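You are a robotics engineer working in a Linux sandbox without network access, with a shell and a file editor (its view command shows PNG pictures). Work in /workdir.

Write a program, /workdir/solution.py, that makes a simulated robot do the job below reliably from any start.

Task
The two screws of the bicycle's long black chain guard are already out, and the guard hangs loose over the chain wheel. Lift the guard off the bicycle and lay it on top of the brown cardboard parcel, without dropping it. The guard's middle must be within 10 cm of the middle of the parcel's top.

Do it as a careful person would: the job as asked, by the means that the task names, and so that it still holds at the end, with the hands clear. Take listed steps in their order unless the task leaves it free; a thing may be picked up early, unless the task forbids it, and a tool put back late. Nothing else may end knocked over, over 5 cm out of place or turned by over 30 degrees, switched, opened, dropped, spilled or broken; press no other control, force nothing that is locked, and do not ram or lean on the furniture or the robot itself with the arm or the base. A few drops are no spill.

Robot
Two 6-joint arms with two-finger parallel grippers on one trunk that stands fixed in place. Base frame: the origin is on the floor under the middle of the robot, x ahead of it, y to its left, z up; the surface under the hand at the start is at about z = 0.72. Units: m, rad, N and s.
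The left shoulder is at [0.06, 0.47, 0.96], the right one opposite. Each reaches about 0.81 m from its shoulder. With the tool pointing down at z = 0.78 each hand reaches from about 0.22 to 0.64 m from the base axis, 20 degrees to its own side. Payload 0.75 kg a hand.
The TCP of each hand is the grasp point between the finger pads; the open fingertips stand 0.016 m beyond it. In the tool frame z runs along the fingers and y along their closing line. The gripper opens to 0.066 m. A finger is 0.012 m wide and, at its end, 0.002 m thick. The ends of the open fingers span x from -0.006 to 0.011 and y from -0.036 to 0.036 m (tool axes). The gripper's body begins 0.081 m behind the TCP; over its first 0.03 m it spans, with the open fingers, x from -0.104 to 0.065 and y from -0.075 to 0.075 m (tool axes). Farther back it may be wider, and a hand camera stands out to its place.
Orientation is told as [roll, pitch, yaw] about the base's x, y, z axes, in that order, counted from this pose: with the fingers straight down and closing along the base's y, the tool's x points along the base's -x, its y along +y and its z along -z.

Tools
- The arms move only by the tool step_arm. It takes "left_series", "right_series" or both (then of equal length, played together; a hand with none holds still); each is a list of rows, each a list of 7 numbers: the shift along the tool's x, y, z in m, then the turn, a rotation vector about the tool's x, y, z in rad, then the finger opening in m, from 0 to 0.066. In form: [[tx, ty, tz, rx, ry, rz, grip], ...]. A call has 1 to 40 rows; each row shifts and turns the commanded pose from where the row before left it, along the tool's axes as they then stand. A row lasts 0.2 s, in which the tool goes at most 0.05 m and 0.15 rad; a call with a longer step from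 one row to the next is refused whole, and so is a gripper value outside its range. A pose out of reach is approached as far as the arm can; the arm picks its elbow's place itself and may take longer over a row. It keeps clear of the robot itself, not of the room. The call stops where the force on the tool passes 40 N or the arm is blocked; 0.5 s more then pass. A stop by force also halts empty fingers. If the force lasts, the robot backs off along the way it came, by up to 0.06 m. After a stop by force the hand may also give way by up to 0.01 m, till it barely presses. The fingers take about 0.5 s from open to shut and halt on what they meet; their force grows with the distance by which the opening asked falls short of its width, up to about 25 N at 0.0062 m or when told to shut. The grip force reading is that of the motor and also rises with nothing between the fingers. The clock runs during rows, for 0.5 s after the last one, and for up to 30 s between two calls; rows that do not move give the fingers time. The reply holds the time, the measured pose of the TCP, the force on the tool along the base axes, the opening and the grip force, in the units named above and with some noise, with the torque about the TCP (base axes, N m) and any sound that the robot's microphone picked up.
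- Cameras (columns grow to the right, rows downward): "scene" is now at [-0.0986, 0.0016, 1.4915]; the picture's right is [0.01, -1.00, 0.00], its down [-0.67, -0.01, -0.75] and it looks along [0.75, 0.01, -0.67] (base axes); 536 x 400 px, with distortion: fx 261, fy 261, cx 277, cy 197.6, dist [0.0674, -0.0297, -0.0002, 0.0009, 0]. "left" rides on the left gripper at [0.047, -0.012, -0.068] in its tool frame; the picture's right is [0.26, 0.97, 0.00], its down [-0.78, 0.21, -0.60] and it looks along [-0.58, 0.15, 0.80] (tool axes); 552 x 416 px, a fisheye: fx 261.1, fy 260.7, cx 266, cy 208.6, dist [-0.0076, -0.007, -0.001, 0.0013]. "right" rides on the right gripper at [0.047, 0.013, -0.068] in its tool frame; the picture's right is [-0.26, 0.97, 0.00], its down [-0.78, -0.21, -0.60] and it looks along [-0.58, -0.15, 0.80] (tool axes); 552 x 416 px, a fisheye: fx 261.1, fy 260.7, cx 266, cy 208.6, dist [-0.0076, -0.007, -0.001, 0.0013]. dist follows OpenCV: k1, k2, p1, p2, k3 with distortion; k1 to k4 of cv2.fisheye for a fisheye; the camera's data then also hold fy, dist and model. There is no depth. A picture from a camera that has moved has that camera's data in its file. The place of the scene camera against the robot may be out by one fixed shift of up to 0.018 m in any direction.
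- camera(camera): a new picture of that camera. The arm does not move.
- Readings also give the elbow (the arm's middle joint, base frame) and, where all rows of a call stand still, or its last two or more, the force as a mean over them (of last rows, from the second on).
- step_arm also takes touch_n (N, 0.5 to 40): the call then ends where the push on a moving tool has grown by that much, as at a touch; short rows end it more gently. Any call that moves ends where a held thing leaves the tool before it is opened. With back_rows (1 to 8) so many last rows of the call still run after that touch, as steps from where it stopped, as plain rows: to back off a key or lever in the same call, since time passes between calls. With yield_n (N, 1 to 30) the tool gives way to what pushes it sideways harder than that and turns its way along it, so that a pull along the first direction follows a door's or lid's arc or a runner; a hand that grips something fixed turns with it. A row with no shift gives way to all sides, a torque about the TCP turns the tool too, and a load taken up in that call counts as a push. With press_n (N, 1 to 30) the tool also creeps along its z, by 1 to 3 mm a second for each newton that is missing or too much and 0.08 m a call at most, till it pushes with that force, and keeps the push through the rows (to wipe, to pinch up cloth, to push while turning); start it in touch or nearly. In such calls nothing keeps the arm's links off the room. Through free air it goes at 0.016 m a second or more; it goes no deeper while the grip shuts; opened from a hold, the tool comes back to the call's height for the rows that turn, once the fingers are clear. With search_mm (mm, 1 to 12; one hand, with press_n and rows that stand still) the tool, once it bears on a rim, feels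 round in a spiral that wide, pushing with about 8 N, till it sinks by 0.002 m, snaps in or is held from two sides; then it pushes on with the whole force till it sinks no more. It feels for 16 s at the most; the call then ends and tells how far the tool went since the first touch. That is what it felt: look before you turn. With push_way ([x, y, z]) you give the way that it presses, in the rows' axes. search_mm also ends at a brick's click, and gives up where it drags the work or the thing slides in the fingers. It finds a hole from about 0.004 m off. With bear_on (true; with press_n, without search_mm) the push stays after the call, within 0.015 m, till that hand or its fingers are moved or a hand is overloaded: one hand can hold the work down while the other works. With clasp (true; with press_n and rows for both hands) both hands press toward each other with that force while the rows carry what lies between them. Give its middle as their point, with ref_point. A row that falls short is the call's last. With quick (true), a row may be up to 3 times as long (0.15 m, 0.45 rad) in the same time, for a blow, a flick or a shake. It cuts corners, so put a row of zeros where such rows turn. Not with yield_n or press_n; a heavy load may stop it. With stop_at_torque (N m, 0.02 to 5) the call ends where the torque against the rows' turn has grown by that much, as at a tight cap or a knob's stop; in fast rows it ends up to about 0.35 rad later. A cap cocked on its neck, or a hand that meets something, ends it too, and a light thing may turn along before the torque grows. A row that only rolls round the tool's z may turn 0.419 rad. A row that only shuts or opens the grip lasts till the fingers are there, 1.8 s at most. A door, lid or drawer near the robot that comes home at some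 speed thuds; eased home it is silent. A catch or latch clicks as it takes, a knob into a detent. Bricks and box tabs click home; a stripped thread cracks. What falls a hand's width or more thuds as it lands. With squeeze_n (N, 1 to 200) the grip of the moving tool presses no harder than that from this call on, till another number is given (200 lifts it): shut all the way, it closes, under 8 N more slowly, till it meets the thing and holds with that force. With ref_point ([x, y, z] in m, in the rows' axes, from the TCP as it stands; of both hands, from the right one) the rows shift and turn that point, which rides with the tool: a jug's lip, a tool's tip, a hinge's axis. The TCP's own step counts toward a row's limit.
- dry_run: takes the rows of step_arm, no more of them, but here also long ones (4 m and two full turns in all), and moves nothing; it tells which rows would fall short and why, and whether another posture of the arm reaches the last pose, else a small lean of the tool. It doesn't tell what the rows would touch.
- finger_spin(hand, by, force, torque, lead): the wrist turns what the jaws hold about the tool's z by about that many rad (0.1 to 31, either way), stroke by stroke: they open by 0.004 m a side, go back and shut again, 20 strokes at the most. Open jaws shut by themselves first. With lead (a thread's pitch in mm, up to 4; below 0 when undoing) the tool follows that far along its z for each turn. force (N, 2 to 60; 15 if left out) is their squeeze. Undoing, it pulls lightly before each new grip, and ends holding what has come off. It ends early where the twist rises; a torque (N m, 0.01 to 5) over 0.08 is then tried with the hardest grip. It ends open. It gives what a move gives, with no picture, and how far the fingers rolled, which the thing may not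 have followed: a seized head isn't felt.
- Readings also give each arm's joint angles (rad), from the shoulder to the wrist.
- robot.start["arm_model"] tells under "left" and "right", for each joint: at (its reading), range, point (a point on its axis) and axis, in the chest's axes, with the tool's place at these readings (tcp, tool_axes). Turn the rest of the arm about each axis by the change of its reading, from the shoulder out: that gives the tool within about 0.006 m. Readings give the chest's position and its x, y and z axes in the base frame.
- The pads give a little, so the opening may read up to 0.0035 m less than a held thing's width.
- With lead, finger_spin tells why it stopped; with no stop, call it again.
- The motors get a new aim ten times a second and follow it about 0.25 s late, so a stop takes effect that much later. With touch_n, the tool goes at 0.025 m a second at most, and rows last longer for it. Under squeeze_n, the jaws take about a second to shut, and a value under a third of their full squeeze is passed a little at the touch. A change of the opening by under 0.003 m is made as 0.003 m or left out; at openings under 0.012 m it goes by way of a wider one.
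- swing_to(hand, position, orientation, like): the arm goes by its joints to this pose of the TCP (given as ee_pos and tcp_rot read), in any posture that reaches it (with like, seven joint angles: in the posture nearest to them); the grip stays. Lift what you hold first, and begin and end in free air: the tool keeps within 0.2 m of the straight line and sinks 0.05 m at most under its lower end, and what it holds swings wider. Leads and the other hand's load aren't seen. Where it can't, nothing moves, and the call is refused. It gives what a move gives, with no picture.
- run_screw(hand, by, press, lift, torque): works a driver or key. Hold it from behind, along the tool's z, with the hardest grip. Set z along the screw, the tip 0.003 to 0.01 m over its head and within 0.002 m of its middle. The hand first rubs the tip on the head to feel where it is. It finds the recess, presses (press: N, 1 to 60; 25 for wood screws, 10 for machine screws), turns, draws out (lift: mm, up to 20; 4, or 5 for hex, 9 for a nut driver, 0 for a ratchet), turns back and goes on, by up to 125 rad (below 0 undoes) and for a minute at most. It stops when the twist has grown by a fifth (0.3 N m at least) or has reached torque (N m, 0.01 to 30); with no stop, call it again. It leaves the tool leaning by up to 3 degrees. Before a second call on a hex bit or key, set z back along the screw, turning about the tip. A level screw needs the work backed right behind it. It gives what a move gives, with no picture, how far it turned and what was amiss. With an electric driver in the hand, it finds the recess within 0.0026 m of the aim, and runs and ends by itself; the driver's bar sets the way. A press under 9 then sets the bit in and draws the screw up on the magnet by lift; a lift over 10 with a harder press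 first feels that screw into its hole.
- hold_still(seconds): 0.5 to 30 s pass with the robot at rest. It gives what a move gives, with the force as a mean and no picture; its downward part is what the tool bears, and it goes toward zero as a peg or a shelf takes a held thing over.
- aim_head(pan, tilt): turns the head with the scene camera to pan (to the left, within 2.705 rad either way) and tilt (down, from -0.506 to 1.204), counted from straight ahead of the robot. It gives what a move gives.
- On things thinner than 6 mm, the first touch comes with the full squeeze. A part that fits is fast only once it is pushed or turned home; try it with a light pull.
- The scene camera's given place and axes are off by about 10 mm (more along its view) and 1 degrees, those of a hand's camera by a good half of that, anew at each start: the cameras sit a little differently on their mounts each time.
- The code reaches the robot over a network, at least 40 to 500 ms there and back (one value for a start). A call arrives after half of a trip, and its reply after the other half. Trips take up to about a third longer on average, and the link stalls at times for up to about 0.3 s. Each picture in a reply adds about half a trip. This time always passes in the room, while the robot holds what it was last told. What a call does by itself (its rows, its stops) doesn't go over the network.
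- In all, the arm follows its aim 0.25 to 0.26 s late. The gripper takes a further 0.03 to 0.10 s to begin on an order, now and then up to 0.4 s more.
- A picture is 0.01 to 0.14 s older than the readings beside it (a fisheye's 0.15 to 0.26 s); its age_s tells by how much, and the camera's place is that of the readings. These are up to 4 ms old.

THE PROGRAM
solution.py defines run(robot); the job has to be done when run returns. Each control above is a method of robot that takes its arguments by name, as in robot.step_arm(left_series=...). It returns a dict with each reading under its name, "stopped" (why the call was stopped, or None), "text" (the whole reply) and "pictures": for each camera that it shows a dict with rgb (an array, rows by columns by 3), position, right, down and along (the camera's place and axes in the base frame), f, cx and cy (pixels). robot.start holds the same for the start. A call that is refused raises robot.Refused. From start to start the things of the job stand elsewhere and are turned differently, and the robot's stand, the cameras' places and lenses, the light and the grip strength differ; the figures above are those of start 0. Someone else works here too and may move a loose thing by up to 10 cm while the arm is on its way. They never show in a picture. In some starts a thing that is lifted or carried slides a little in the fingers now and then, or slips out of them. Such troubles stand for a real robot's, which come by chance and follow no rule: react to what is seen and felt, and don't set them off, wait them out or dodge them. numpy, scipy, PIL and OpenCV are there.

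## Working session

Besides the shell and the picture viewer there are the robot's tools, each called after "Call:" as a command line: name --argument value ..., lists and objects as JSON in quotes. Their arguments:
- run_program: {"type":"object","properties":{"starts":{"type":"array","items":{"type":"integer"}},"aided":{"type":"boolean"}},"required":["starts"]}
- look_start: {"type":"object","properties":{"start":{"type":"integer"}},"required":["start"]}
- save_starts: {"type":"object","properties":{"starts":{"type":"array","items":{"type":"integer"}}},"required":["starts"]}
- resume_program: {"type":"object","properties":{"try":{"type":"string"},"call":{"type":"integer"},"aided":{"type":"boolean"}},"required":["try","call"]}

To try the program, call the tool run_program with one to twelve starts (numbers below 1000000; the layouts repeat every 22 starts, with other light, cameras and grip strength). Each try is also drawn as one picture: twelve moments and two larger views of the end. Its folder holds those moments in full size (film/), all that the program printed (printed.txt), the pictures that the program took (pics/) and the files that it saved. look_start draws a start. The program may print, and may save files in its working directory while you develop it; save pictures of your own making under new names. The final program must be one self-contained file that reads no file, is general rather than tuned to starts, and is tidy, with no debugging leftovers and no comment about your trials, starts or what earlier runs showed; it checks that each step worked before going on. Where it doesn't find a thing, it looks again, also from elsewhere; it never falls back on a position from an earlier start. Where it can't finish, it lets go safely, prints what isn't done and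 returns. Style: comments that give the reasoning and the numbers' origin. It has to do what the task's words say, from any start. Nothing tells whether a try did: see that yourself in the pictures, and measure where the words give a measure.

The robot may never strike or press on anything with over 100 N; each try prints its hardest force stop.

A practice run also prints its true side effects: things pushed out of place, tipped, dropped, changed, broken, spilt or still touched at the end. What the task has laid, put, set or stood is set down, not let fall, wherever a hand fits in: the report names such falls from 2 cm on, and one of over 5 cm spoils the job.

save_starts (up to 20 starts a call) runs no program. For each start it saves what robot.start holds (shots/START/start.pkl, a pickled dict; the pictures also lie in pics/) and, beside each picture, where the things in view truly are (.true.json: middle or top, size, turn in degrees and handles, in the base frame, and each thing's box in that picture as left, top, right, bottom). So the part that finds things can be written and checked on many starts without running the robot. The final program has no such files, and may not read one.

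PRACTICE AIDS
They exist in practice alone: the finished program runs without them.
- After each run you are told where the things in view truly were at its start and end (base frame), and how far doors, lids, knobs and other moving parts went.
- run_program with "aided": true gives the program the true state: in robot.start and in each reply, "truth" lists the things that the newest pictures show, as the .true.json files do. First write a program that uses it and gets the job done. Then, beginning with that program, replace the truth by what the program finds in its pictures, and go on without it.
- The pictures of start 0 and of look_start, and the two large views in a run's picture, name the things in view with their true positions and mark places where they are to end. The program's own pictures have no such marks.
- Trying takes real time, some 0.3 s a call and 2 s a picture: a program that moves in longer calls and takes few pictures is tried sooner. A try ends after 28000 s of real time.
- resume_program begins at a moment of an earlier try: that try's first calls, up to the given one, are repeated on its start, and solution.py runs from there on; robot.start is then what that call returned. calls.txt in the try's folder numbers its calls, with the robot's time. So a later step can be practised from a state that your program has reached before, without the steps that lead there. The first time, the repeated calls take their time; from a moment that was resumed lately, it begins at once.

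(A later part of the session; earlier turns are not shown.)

View /workdir/pics/a.jpg

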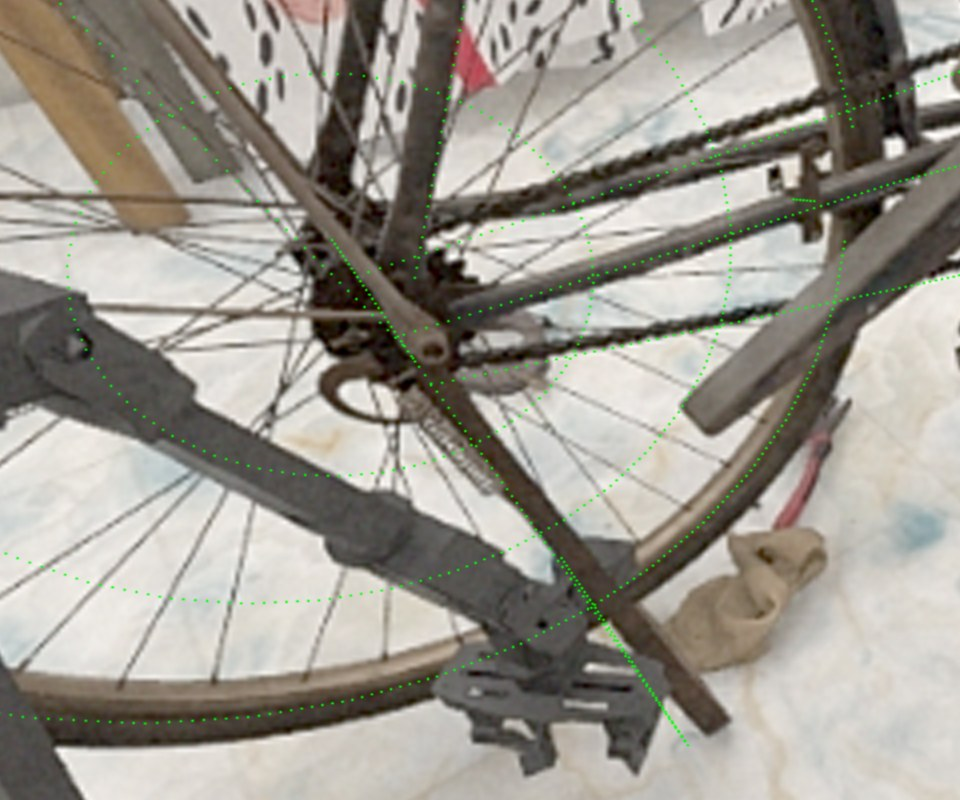

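```bash
cd /workdir/dev; ls; wc -l p*.py dbgrun.py; cat mk.sh; cat d.sh; cat mall.sh
```

```text
G0.pkl
b1.py
ba2.pkl
base.py
bk.py
c1.py
cl.py
cl2.py
d.sh
data.py
dbg.py
dbgrun.py
e1.py
e10.py
e11.py
e12.py
e13.py
e14.py
e15.py
e16.py
e17.py
e18.py
e19.py
e2.py
e20.py
e21.py
e22.py
e23.py
e3.py
e4.py
e5.py
e6.py
e7.py
e8.py
e9.py
ed.py
f1.py
f2.py
f3.py
fd.py
fing.py
fing2.py
flip.py
g1.py
g2.py
g2b.py
gfit.pkl
h1.py
hdr.py
ho.pkl
ho.py
ho2.py
hold.py
jam.py
l5.py
l5b.py
l7.py
l7b.py
l8.py
lp.py
m2.py
m3.py
m4.py
mall.sh
mc.py
mc2.py
mem.py
mk.sh
mock.py
mont.py
mv.py
mv2.py
mv3.py
n1.py
n2.py
n3.py
n4.py
n5.py
n6.py
n7.py
n8.py
o0
o1
op.py
ov.py
p1_geom.py
p2_view.py
p3_models.py
p3b_models.py
p4_arm.py
p5_find.py
p6_hand.py
p7_plan.py
p8_job.py
pl.py
pm.py
pr.py
r1.py
r2.py
r3.py
r4.py
r5.py
r6.py
r7.py
r8.py
r9.py
rim.py
s5.py
seq.py
sfm.py
t1.py
t2.py
t3.py
t4.py
t5.py
tf.py
tg.py
tg2.py
tp.py
u.sh
v.sh
v7.py
vb.py
vf.py
vl.py
vm.py
vz.py
vz2.py
x1.py
x2.py
x3.py
x4.py
x5.py
x6.py
x7.py
x8.py
xh.py
xh_.py
xp.py
xv.py
   83 p1_geom.py
  237 p2_view.py
  126 p3_models.py
  111 p3b_models.py
  207 p4_arm.py
  152 p5_find.py
  134 p6_hand.py
  178 p7_plan.py
  409 p8_job.py
   24 pl.py
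    7 pm.py
   18 pr.py
   83 dbgrun.py
 1769 total
cd /workdir/dev; cat p1_geom.py p2_view.py p3_models.py p3b_models.py p4_arm.py p5_find.py p6_hand.py p7_plan.py p8_job.py "$@" > ../solution.py
r=$1; shift; for s in "$@"; do echo == $s; sed 's/stopped in row [0-9]* ([a-z]* hand): the force on the tool passed i/F/; s/\[\[.*\]\]//; s/  */ /g' /workdir/runs/${r}_start$s/dbg.txt | cut -c1-${W:-125} | head -${N:-45}; done
export OMP_NUM_THREADS=1; (python3 mock.py 0 1 2 3 4 5 6 7 8 9 10 > /tmp/a.txt 2>&1 &  python3 mock.py 11 12 13 14 15 16 17 18 19 20 21 > /tmp/b.txt 2>&1; wait); cat /tmp/a.txt /tmp/b.txt | sed 's/\[\[.*\]\]//; s/pick left/L/; s/pick right/R/; s/place //g' | cut -c1-200
```

```bash
cd /workdir/dev; cat p7_plan.py
```

```text
# ---------------------------------------------------------------- choosing grasps and places

def fingers_at(tip, way, line):
    """Both tool poses whose fingers end at `tip`, point this way and close along this line."""
    # The middle of the fingers' ends lies at x = 0.003, z = 0.017 in the tool frame.
    return [pose(axes(way, side * np.asarray(line)), tip) @ pose(position=[-0.003, 0, -0.017])
            for side in (1, -1)]


class Grasps:
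    """A family of grasps in the guard's frame. Rows: cost, tools before and after closing."""

    def __init__(self, openings, widths, hinge, slants, side, looks, rows):
        self.opening, self.release = openings           # going in and going out
        self.widths = widths                            # the fingers' range once they hold
        # The guard is laid face down, at one of these slants on the edge that is away from the
        # hand. That edge, its hinge when let go, is the line y = hinge[0] - hinge[1] * x.
        self.hinge = np.array([0, hinge[0], Guard.FACE])
        self.rests = pose(about(X, np.radians(180 + np.array(slants))) @ about(Z, hinge[1]))
        costs, before, after = zip(*rows)
        self.costs, self.tools = np.repeat(costs, len(before[0])), np.concatenate(before)
        self.held = inverse(np.concatenate(after))
        # On its way in the tool stops to look, (aside, back) by so much: seen from one side of the
        # closing line, the part between the fingers is not edge on.
        line = self.tools[:, :3, 1] * np.sign(self.tools[:, :3, 1] @ side)[:, None]
        self.looks = np.stack([backed(shifted(self.tools, aside * line), back) for aside, back in looks])


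def edge_grasps():
    """One finger on the face and one on the flange's rim, from the flange's side.

    On the bicycle the only room for the inner finger is at x = 0.04, between the chain stay
    and the chain wheel, and only with the hand tilted well off the chain. The camera has to
    look towards the nose: the plain tail does not show where along the guard the hand is.
    """
    rows = []
    for tilt in np.radians([22, 25, 29, 33]):
        for lean in np.radians(np.arange(-60, 41, 4)):
            square = np.array([np.sin(lean), -np.cos(lean), 0])
            way = np.cos(tilt) * square - np.sin(tilt) * Z
            line = -np.cos(tilt) * Z - np.sin(tilt) * np.minimum(square, 0)
            # The inner finger passes the rim at 7 mm and reaches 17 mm beyond it.
            depth = 0.017 / np.cos(lean) ** 0.3
            tip = [0.04, Guard.TOP, Guard.RIM] + axes(way, line) @ [0, -0.022, depth]
            rows.append((((tilt - 0.44) / 0.15) ** 2 + ((lean - 0.2) / 0.8) ** 2, fingers_at(tip, way, line)[:1],
                         fingers_at([0.04, Guard.TOP, 0] + depth * square, square, -Z)[:1]))
    return Grasps((0.058, 0.066), (0.024, 0.053), (-0.0064, 0.148), [-25, -32, -39, -46],
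                  Z, [(0.06, 0.1), (0, 0.055), (0, 0.022)], rows)


def flange_grasps():
    """The flange pinched from the hollow side, 20 of its 30 mm deep."""
    rows = []
    for x in np.arange(-0.02, 0.08, 0.015):
        for lean in np.radians(np.arange(-48, 49, 12)):
            tools = fingers_at([x, Guard.TOP - 0.001, Guard.RIM + 0.02], [np.tan(lean), 0, 1], Y)
            rows.append((((x - Guard.WEIGHT[0]) / 0.05) ** 2 + (lean / 0.9) ** 2, tools, tools))
    return Grasps((0.034, 0.034), (0.0012, 0.008), (Guard.TOP, 0), [0], Y, [(0.045, 0.11), (0, 0.04)], rows)


def belly_grasps():
    """The plate pinched from its free edge, opposite a hand with the edge grasp.

    In mid-air the fingers go on square and 27 mm deep. Face up on the counter the plate is only
    30 mm above it: the hand has to dip 38 degrees, and gets 20 mm between its fingers.
    """
    rows, edge = [], np.array([Guard.WEIGHT[0], -0.013, Guard.FACE])
    for dip, depth, aside in ((0, 0.027, 0), (np.radians(38), 0.02, 0.006)):
        dipped = pose(about(X, -dip), edge) @ pose(position=aside * Z - edge)
        for lean in np.radians(np.arange(-40, 41, 10)):
            tools = fingers_at(edge + depth * Y, [np.tan(lean), 1, 0], Z)[:1]
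            rows.append(((lean / 0.7) ** 2 + dip, dipped @ tools, tools))
    return Grasps((0.04, 0.04), (0.0012, 0.02), (Guard.TOP, 0), [30, 40, 50], Z, [(0.1, 0.1), (0.025, 0.05)], rows)


EDGE, FLANGE, BELLY = edge_grasps(), flange_grasps(), belly_grasps()
HOVER = 0.06                        # from here the hand camera sees guard and parcel together


def tight(gap, least, ample):
    """A cost for clearance: none from `ample` on, 2 at `least`, and endless below that."""
    return np.where(gap < least, np.inf, 2 * np.clip((ample - gap) / (ample - least), 0, 1) ** 2)


def effort(start, joints):
    """A cost for the way between two postures."""
    return 0.2 * np.nan_to_num(np.abs(joints - start).sum(-1), nan=np.inf)


def unhooking(guard, bicycle):
    """Shifts of the hand that take the guard off the bicycle, counted from the grasp.

    The plate hangs behind the crank arm, and pulled outward it would only turn the crank: so
    it rises in its own plane first. The front bracket holds the nose down until the guard has
    slid some 15 mm forward.
    """
    ahead, up, away = bicycle[:3, 0], unit(Z - guard[2, 2] * guard[:3, 2]), -bicycle[:3, 1]
    steps = [[3, 32, -2], [11, 44, 2], [15, 57, 8], [16, 68, 14], [16, 68, 35], [16, 68, 60]]
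    return np.array(steps) / 1000 @ [ahead, up, away]


def rate_way_in(arm, room, stages, least, ample):
    """The cost of going through these stages (a stack of tool poses each) without a stumble."""
    q = arm.solve(stages)
    smooth = np.abs(np.diff(q, axis=0)).max((0, -1)) < 0.9
    q[:, ~smooth] = np.nan
    return 2 * arm.strain(q).max(0) + tight(room.clearance(arm, q, Arm.BODY).min(0), least, ample)


def resting_poses(family, held, opening):
    """Poses of the guard, in the parcel's frame, at which it or a finger just meets the top.

    It goes face down: face up it would perch on its rim, with the nose hanging below the top.
    The cost is mainly the distance from the middle, and how far the guard still has to sink.
    """
    fingers = apply(inverse(held), np.vstack(Fingers(opening).hulls()))
    spots = np.arange(-0.06, 0.061, 0.02)
    T = np.concatenate([standing(spots, spots, np.radians(np.arange(0, 360, 12)), rest) for rest in family.rests])
    at = apply(T, np.vstack([GUARD.body, fingers]))
    T[:, 2, 3] = -np.where((np.abs(at[..., :2]) < Parcel.HALF).all(-1), at[..., 2], 1).min(1)
    weight = apply(T, Guard.WEIGHT)
    middle = apply(T, family.hinge) - family.hinge[1] * unit(T[:, :3, 1] * [1, 1, 0])
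    off = np.linalg.norm(middle[:, :2], axis=1)
    good = (off < 0.061) & (np.abs(weight) < [*Parcel.HALF - 0.04, 0.032]).all(1)
    return T[good], ((off / 0.04) ** 2 + (weight[:, 2] / 0.025) ** 2 + 0.5 * T[:, 1, 0] ** 2)[good]


def leaving(tool, family, width):
    """Three tool poses on the way out from a guard that has been laid down: open, half, clear.

    Held from the side, the guard lies on the lower pad, which would drag it along. So that finger
    stays put while the other opens; then it tips up to 50 degrees and sinks to the box, so that
    the guard's edge slides down it as it draws away.
    """
    if family is FLANGE:
        return np.stack([tool, backed(tool, 0.02), backed(tool, 0.05)])
    up = tool[..., :3, 1] * np.sign(tool[..., 2:3, 1])
    tip = apply(tool, np.array([0.003, 0, 0.017])) - width / 2 * up
    opened = shifted(tool, (family.release - width) / 2 * up)
    R = turn(unit(np.cross(Z, up)) * (np.radians(50) - np.arccos(up[..., 2:])))
    sunk = tip * [1, 1, 0] + (TABLE + Parcel.HEIGHT - 0.005) * Z
    tipped = pose(R, sunk - (R @ tip[..., None])[..., 0]) @ opened
    return np.stack([opened, tipped, shifted(tipped, 0.004 * Z - 0.035 * unit(up * [1, 1, 0]))])


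def rate_places(arm, room, parcel, family, held, opening):
    """Joint angles that lay the guard on the parcel, and their costs. The room lacks the parcel."""
    poses, costs = resting_poses(family, held, opening)
    tools = parcel @ poses @ inverse(held)
    q = arm.solve(np.concatenate([[shifted(tools, HOVER * Z), tools], leaving(tools, family, opening)]))
    body = (box_gap(apply(tools, Arm.BODY[:, :3]), *PARCEL.box(parcel)) - Arm.BODY[:, 3]).min(1)
    costs = costs + 2 * arm.strain(q).max(0) + tight(body, 0, 0.015)
    good = np.isfinite(costs) & (np.abs(np.diff(q, axis=0)).max((0, 2)) < 0.9)
    gap = np.minimum(room.clearance(arm, q[:2, good], np.vstack([Arm.BODY, GUARD.balls(held)])).min(0),
                     room.clearance(arm, q[-1, good], Arm.BODY))
    return q[1, good], costs[good] + tight(gap, 0.01, 0.05)


def best_meeting(giver, taker, room, bicycle, held):
    """Where to pass the guard in mid-air: (cost, the giver's joints, the taker's grasp)."""
    chance, count = np.random.default_rng(0), 12000
    guards = pose(Rotation.random(count, chance).as_matrix(),
                  chance.uniform([0.25, -0.25, 1.0], [0.5, 0.25, 1.35], (count, 3)))
    tools = guards @ inverse(held)
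    q = giver.arm.solve(np.stack([tools, backed(tools, 0.07)]))
    # Over the counter, which ends some 0.4 m from the bicycle, rather than over the floor.
    outside = np.maximum(-apply(inverse(bicycle), guards[:, :3, 3])[:, 1] - 0.27, 0)
    costs = 2 * giver.arm.strain(q).max(0) + effort(giver.q, q[0]) + (outside / 0.1) ** 2
    good = np.argsort(costs)[:600]
    gap = room.clearance(giver.arm, q[0, good], np.vstack([Arm.BODY, GUARD.balls(held)]))
    square = np.abs(BELLY.tools[:, 2, 2]) < 0.01
    stages = guards[good, None] @ np.stack([*BELLY.looks, BELLY.tools])[:, None, square]
    costs = ((costs[good] + tight(gap, 0.035, 0.08))[:, None] + BELLY.costs[square]
             + effort(taker.q, taker.arm.solve(stages[-1])) + rate_way_in(taker.arm, room, stages, 0.035, 0.08))
    best, number = np.unravel_index(costs.argmin(), costs.shape)
    return costs.min(), q[0, good[best]], number
```

```bash
cd /workdir/dev; cat p8_job.py
```

```text
# ---------------------------------------------------------------- the job

class Job:
    """What is known of the scene, and the steps that change it."""

    HEAD = np.array([-0.1, 0, 1.49])
    # How far a pose may be out (m, rad): as the head sees it, and as a hand camera last did.
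    ROUGH, FINE = [0.018] * 3 + [0.05] * 3, [0.003] * 3 + [0.01] * 3

    # Room to leave on the way (m): the first covers the cameras' and the arm's 15 mm each.
    MARGINS = 0.033, 0.022, 0.012

    def __init__(self, robot):
        self.robot = robot
        self.hands = [Hand(robot, side) for side in HANDS]
        self.bicycle = self.parcel = self.guard = None
        self.crank = Bicycle.PEDAL
        self.holder = self.family = self.held = None    # who has the guard, how, and its pose there
        self.before = None                              # a picture with the guard still hanging
        self.offset = np.zeros(3)                       # the head camera's error, once it is known

    def other(self, hand):
        return self.hands[hand is self.hands[0]]

    def load(self, hand):
        balls = hand.arm.gripper(hand.width)
        return np.vstack([balls, GUARD.balls(self.held)]) if hand is self.holder else balls

    def bulk(self, hand):
        return np.column_stack(hand.arm.balls(hand.q, self.load(hand)))

    def room(self, hand=None, parcel=True):
        """The obstacles for a hand; with no hand, only those that stay where they are."""
        balls = [BICYCLE.balls(self.bicycle, self.crank)]
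        if hand:
            balls += [self.bulk(self.other(hand))] + ([] if self.holder else [GUARD.balls(self.guard)])
        return Room(np.vstack(balls), [PARCEL.box(self.parcel)] if parcel else [])

    def hangs(self):
        """Whether the guard is upright at the chain wheel."""
        there = inverse(self.bicycle @ Bicycle.HANGING) @ self.guard
        return not self.holder and np.linalg.norm(there[:3, 3]) < 0.08 and there[1, 1] > 0.8

    def laid(self):
        """Whether the guard lies on the parcel; 8 of the 10 cm allowed leave room for error."""
        there, eye = inverse(self.parcel) @ self.guard, apply(inverse(self.parcel), self.HEAD)
        # The head is least sure of distance, so the middle is taken 1 cm above the top instead.
        middle = eye + (there[:3, 3] - eye) * (0.01 - eye[2]) / (there[2, 3] - eye[2])
        return np.linalg.norm(middle[:2]) < 0.08 and abs(there[2, 3]) < 0.045 and abs(there[2, 2]) > 0.8

    # ---- looking

    def overview(self, towards=None):
        """A head-camera picture with the robot itself masked."""
        if towards is not None:
            x, y, z = towards - self.HEAD
            self.robot.aim_head(pan=float(np.arctan2(y, x)), tilt=float(min(np.arctan2(-z, np.hypot(x, y)), 1.1)))
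        view = View(self.robot.camera(camera="scene")["pictures"]["scene"])
        view.place = shifted(view.place, self.offset)
        for hand in self.hands:
            view.hide_balls(self.bulk(hand) + [0, 0, 0, 0.015])
        view.hide(np.array([[x, y, 0.9] for x in (0.02, 0.17) for y in np.linspace(-0.58, 0.58, 9)]), 3)
        return view

    def close_view(self, hand):
        view = hand.look()
        other = self.other(hand)
        view.hide_balls(np.column_stack(other.arm.balls(other.q, other.arm.gripper(other.width))) + [0, 0, 0, 0.004])
        return view

    def bicycle_moved(self, view):
        """Looks for the bicycle. Returns whether it is not where it was."""
        seen = find_bicycle(view, self.bicycle)
        if seen is self.bicycle:
            return False
        # No hand can be inside it, so the head errs at least by the shift that leaves both clear.
        errors = standing(*[np.linspace(-0.048, 0.048, 25)] * 2, [0])[:, None, :3, 3]
        balls = np.vstack([self.bulk(hand) for hand in self.hands])
        gaps = (Room(BICYCLE.balls(seen)).gap(balls[:, :3] - errors) - balls[:, 3]).min(1)
        error = errors[(np.linalg.norm(errors[:, 0], axis=1) + 10 * np.maximum(-0.004 - gaps, 0)).argmin(), 0]
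        self.offset, view.place, seen = self.offset + error, shifted(view.place, error), shifted(seen, error)
        if self.guard is not None and self.hangs():
            self.guard = seen @ Bicycle.HANGING
        self.bicycle, self.before = seen, None
        return True

    def survey(self):
        """Finds the bicycle, the parcel and the loose guard, turning the head if need be."""
        parcel, found = None, []
        first = None if self.guard is None else self.guard[:3, 3]
        for towards in (first, [0.55, 0, 0.9], [0.45, -0.4, 0.9], [0.45, 0.4, 0.9]):
            view = self.overview(None if towards is None else np.array(towards))
            self.bicycle_moved(view)
            parcel = find_parcel(view) if parcel is None else parcel
            if self.bicycle is not None and parcel is not None:
                found.append((*find_guard(view, self.bicycle, parcel, self.guard, self.before), view))
                if found[-1][0] > 1.38:
                    break
        score, guard, view = max(found, key=lambda find: find[0], default=(0, None, None))
        if score < 1.15:
            raise Setback("the bicycle, the parcel or the guard is not to be seen")
        self.parcel, self.guard = parcel, guard
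        if not self.hangs():        # a falling guard can turn the crank
            view.hide_balls(GUARD.balls(guard) + [0, 0, 0, 0.015])
            self.crank = find_crank(view, self.bicycle, self.crank)
        else:
            self.before = view
        DBG.survey(self, view, score)

    def sight(self, hand, doubt, pivot):
        """Corrects the guard's pose by a hand-camera picture. Returns how far it was out."""
        view, hangs = self.close_view(hand), self.hangs()
        if hangs:
            seen, support = align(view, LIT_GUARD, self.guard, doubt, pivot)
        else:       # off the bicycle it may look black, or mirror the ceiling's light
            seen, support = max((align_turned(view, model, self.guard, doubt, pivot, X)
                                 for model in (GUARD, SHINY_GUARD)), key=lambda fit: fit[1])
        DBG.fit('see', hand, view, seen, support, 'lit' if hangs else 'guard')
        if support < (0.5 if doubt is self.FINE else 0.6):
            return np.inf
        error, self.guard = apply(seen, pivot) - apply(self.guard, pivot), seen
        if hangs:       # the hand's measure is good to millimetres, the head's to centimetres
            self.offset, self.before.place = self.offset + error, shifted(self.before.place, error)
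            self.bicycle = shifted(self.bicycle, apply(seen, pivot) - apply(self.bicycle @ Bicycle.HANGING, pivot))
        return np.linalg.norm(error)

    def check_grip(self):
        if not self.holder.holds:
            self.holder = None
            raise Setback("the guard has left the hand")

    def check_hold(self):
        """Measures where the guard sits in the fingers."""
        hand = self.holder
        view = self.close_view(hand)
        self.guard = hand.tool @ self.held
        self.check_grip()
        # It can slide along the pads and swing about the closing line, but hardly otherwise.
        pivot, line = inverse(self.held)[:3, 3], np.abs(self.held[1, :3])
        doubt = np.r_[0.005 - 0.003 * line, 0.035 + 0.08 * line]
        seen, support = align_turned(view, HELD_GUARD, self.guard, doubt, pivot, self.held[1, :3])
        DBG.fit('hold', hand, view, seen, support)
        if support > 0.55:
            self.guard, self.held = seen, inverse(hand.tool) @ seen

    # ---- moving

    def expect(self, stopped):
        if stopped:
            raise Setback("the arm stopped: " + stopped)

    def route(self, hand, joints):
        """A way round the obstacles to these joint angles, and paces that suit its width."""
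        arm, room, load = hand.arm, self.room(hand), self.load(hand)
        for margin in () if np.isnan(joints).any() else self.MARGINS:
            way = find_way(arm, room, load, hand.q, joints, margin)
            if way is not None:
                most = Hand.STEADY if hand is self.holder else Hand.FAST
                return way[1:], np.interp(room.clearance(arm, way[1:], load), [0.015, 0.05], [Hand.SLOW, most])
        raise Setback("there is no free way for the arm")

    def travel(self, hand, joints, watchful=False):
        """Takes a hand to these joint angles; if watchful, with an eye on the bicycle."""
        for attempt in range(4):
            start, (way, paces) = hand.tool, self.route(hand, joints)
            for leg in np.array_split(np.arange(len(way)), min(3, len(way)) if watchful else 1):
                stopped = hand.follow(way[leg], 1.5 * Hand.SLOW if attempt else paces[leg])
                if watchful and self.bicycle_moved(self.overview()):
                    raise Setback("the bicycle has been moved")
                if stopped:
                    break
            if not hand.dragged(stopped, start, attempt):
                break
        self.expect(stopped)

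    def withdraw(self, hand):
        """Opens an empty hand, draws it back along its fingers and takes it out of the way."""
        if np.abs(hand.q - hand.home).max() > 0.1:
            if hand.opening == 0:
                hand.grip(self.family.opening)
            room, load = self.room(hand), self.load(hand)
            if room.clearance(hand.arm, hand.q, load) < 0.02:
                hand.slide(backed(hand.tool, 0.07), 2 * Hand.SLOW)
            costs = tight(room.clearance(hand.arm, Arm.RESTS, load), 0, 0.06)
            hand.home = Arm.RESTS[(costs + np.abs(Arm.RESTS[:, :2] - [0, -0.34]).sum(1) / 4).argmin()]
            self.travel(hand, hand.home)

    def grasp(self, hand, family, number, doubt):
        """Closes in on the guard under the hand camera's eye and takes hold of it."""
        tool, (first, *later) = family.tools[number], family.looks[:, number]
        hand.grip(Hand.OPEN)        # so that the fingers hide least of the guard
        self.travel(hand, hand.arm.solve(self.guard @ first), watchful=not self.holder)
        for _ in range(4):
            out = self.sight(hand, doubt, tool[:3, 3])
            if out < 0.012:
                break
            doubt = doubt if np.isinf(out) else np.multiply(doubt, 0.5)
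            self.expect(hand.settle(backed(self.guard @ first, 0.02 * np.isinf(out))))
        else:
            raise Setback("the guard is not where the hand expected it")
        hand.opening = family.opening
        for look in later:
            self.expect(hand.settle(self.guard @ look))
            # Only beside the chain wheel is it so tight that each of these looks has to succeed.
            if self.sight(hand, self.FINE, tool[:3, 3]) > 0.012 and family is EDGE:
                raise Setback("the guard is not where the hand expected it")
        self.expect(hand.settle(self.guard @ tool))
        DBG.step(self, hand, self.guard @ tool, 'in ')
        self.family = family
        hand.grip(0, 15 if self.hangs() else 200)
        DBG.say('shut', hand.width)
        if not family.widths[0] < hand.width < family.widths[1]:
            raise Setback("the fingers missed the guard")
        self.holder, self.held = hand, family.held[number]

    def place(self, hand, family, held, width, start, haste=1):
        """The best way to lay the guard down from the posture `start`: (cost, tool pose)."""
        joints, costs = rate_places(hand.arm, self.room(parcel=False), self.parcel, family, held, width)
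        costs = costs + haste * effort(start, joints)
        if not np.isfinite(costs).any():
            return np.inf, None
        return costs.min(), hand.arm.links(joints[costs.argmin()])[0]

    def relay(self, hand):
        """What it costs this hand to pass the guard on and have the other one lay it down."""
        other = self.other(hand)
        return 1.8 + self.place(other, BELLY, BELLY.held[BELLY.costs.argmin()], 0.003, other.q)[0]

    def parcel_moved(self):
        """Looks at the parcel again. Returns whether it is not where it was."""
        view = self.overview(self.parcel[:3, 3])
        seen = find_parcel(view)
        DBG.fit('parcel', None, view, seen if seen is not None else self.parcel, seen is not None, 'parcel')
        if seen is None:
            return False
        moved, self.parcel = np.linalg.norm(seen[:2, 3] - self.parcel[:2, 3]) > 0.025, seen
        return moved

    # ---- the steps

    def pick(self):
        """Takes the guard with the hand that does it best, the way to the parcel counted in."""
        options, hangs, room = [], self.hangs(), self.room()
        out = unhooking(self.guard, self.bicycle) if hangs else [0.03 * Z]
        relays = {hand: self.relay(hand) for hand in self.hands}
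        for hand, family in product(self.hands, [EDGE] if hangs else [FLANGE, BELLY]):
            tools = self.guard @ family.tools
            joints = hand.arm.solve(tools)
            stages = np.stack([*self.guard @ family.looks, tools, *(shifted(tools, by) for by in out)])
            costs = family.costs + 0.5 * effort(hand.q, joints) + rate_way_in(hand.arm, self.room(hand), stages, -0.008, 0.02)
            if not hangs:       # the fingertips need room too; the head's centimetre is allowed for
                tips = room.gap(apply(tools, [[0.003, side * family.opening / 2, 0.017] for side in (1, -1)]))
                costs += tight(tips.min(1) + max(TABLE - apply(self.guard, GUARD.body)[:, 2].min(), 0), -0.008, 0.005)
            # Grasps that differ in posture are weighed for as long as one could still win.
            while costs.min() + 0.5 < min((option[0] for option in options), default=np.inf):
                number = costs.argmin()
                later, _ = self.place(hand, family, family.held[number], 0.03, joints[number])
                options.append((costs[number] + 0.5 * min(later, relays[hand], 20), hand, family, number))
                costs[np.abs(joints - joints[number]).max(1) < 0.25] = np.inf
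        if not options:
            raise Setback("no hand can get at the guard")
        _, hand, family, number = min(options, key=lambda option: option[0])
        DBG.say('pick', hand.side, 'EFB'[[EDGE, FLANGE, BELLY].index(family)], number, np.round([o[0] for o in options], 1))
        self.grasp(hand, family, number, self.ROUGH)
        if hangs:
            self.unhook(hand)
        else:
            self.lift(hand)

    def lift(self, hand):
        """Raises a guard that was lying: straight up, or aslant where that gains room."""
        self.expect(hand.slide(shifted(hand.tool, 0.03 * Z), Hand.SLOW))
        goals = shifted(hand.tool, [[x, y, 0.03] for x, y in product((0, -0.06, 0.06), repeat=2)])
        gaps = self.room(hand).clearance(hand.arm, hand.arm.solve(goals), self.load(hand))
        self.expect(hand.slide(goals[np.minimum(gaps, 0.035).argmax()], 2 * Hand.SLOW))

    def unhook(self, hand):
        """Lifts the guard off the bicycle."""
        grasped = hand.tool
        raised, *way = shifted(grasped, unhooking(self.guard, self.bicycle))
        stopped = hand.settle(raised, 0.008)      # in the light grip it pivots about its nose
        DBG.step(self, hand, raised, stopped)
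        hand.grip(0)
        for more in np.outer([0, 0.008, 0.016], self.bicycle[:3, 0] + Z):
            for goal in way:
                self.check_grip()
                stopped = hand.slide(shifted(goal, more), Hand.SLOW)
                DBG.step(self, hand, shifted(goal, more), stopped)
            # Held by the bicycle it sits askew in the fingers; once free, they shut to its 30 mm.
            if not stopped and hand.width < 0.034:
                return
        for goal in raised, grasped:
            hand.slide(goal, Hand.SLOW)
        self.holder = None
        raise Setback("the guard did not come free")

    def hand_over(self):
        """Passes the guard in mid-air to the other hand, which takes it by the belly."""
        giver, taker, family = self.holder, self.other(self.holder), self.family
        cost, joints, number = best_meeting(giver, taker, self.room(), self.bicycle, self.held)
        if np.isinf(cost):
            raise Setback("the hands cannot meet")
        DBG.say('meet', round(cost, 1), number, np.round(giver.arm.links(joints)[0] @ self.held, 2)[:3].T.tolist())
        self.travel(giver, joints)
        self.check_hold()
        # Each hand is up to 6 degrees and 25 mm from where it is read.
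        self.grasp(taker, BELLY, number, [0.02] * 3 + [0.11] * 3)
        giver.grip(family.opening)
        self.expect(giver.slide(backed(giver.tool, 0.07), 2 * Hand.SLOW))
        self.check_hold()
        self.withdraw(giver)

    def carry(self):
        """Brings the guard over the parcel; the other hand takes over if it does that far better."""
        hand = self.holder
        cost, goal = self.place(hand, self.family, self.held, hand.width, hand.q)
        DBG.say('cost', round(cost, 1))
        if self.family is not BELLY and cost > self.relay(hand):
            self.hand_over()
            return self.carry()
        if goal is None:
            raise Setback("the parcel is out of reach")
        DBG.place(self, goal, cost)
        self.travel(hand, hand.arm.solve(shifted(goal, HOVER * Z)))

    def lay(self):
        """Carries the guard over the parcel, sets it down and slips the fingers out."""
        self.check_hold()
        self.parcel_moved()
        for _ in range(3):
            self.carry()
            if not self.parcel_moved():
                break
        hand = self.holder
        self.check_hold()
        cost, goal = self.place(hand, self.family, self.held, hand.width, hand.q, haste=4)
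        if goal is None:
            raise Setback("the parcel is out of reach")
        DBG.place(self, goal, cost)
        self.travel(hand, hand.arm.solve(shifted(goal, 0.04 * Z)))
        self.expect(hand.settle(shifted(goal, 0.025 * Z)))
        stopped = hand.slide(shifted(goal, -0.004 * Z), Hand.SLOW)
        DBG.step(self, hand, goal, stopped)
        self.let_go(hand)

    def let_go(self, hand):
        """Slips the fingers out; the hand rises only when the guard has stayed behind."""
        self.guard, self.holder, hand.opening = hand.tool @ self.held, None, self.family.release
        opened, tipped, clear = leaving(hand.tool, self.family, hand.width)
        out = clear[:3, 3] - tipped[:3, 3]
        hand.slide(opened, Hand.SLOW)
        for lower in (0, 0.004, 0.008, 0.012):
            stopped = hand.slide(shifted(tipped, -lower * Z), Hand.SLOW)
            DBG.step(self, hand, tipped, stopped)
            stopped = hand.slide(shifted(hand.tool, out), Hand.SLOW)
            DBG.step(self, hand, clear, stopped)
            view = self.close_view(hand)
            seen, support = align(view, HELD_GUARD, shifted(self.guard, out),
                                  [0.008] * 3 + [0.12, 0.06, 0.06], inverse(self.held)[:3, 3])
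            pads = apply(hand.tool, list(product([0.003], [-hand.width / 2, hand.width / 2], [-0.01, 0, 0.01])))
            DBG.fit('left', hand, view, seen, support)
            DBG.say('gap', round(cKDTree(apply(seen, GUARD.sheet[:, 0])).query(pads)[0].min(), 3))
            if support < 0.6 or cKDTree(apply(seen, GUARD.sheet[:, 0])).query(pads)[0].min() > 0.009:
                break
        hand.slide(shifted(hand.tool, 0.08 * Z), Hand.STEADY)
        DBG.step(self, hand, hand.tool, None)

    def advance(self):
        """One round from whatever state things are in. Returns whether the job is done."""
        if self.bicycle is not None:
            self.bicycle_moved(self.overview())
        for hand in self.hands:
            if hand is not self.holder:
                self.withdraw(hand)
        if not self.holder:
            self.survey()
            if self.laid():
                return True
            self.pick()
        self.lay()
        return False

    def give_up(self):
        """Lowers a guard that is still held until it meets something, lets go and draws back."""
        hand, self.holder = self.holder, None
        if hand:
            hand.send(shifted(hand.aim, -np.outer(np.arange(0, hand.tool[2, 3] - TABLE, 0.01), Z)), touch_n=15)
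            self.guard = hand.tool @ self.held
        for hand in self.hands:
            self.withdraw(hand)


def run(robot):
    job = Job(robot)
    for _ in range(DBG.ROUNDS):
        try:
            if job.advance():
                print("The guard lies on the parcel.")
                return
        except (Setback, robot.Refused) as why:
            print("Setback:", why)
            DBG.say("SETBACK", why)
    try:
        job.give_up()
    except (Setback, robot.Refused) as why:
        print("A hand stays where it is:", why)
    print("Not done: the guard was not seen lying on the parcel.")
```

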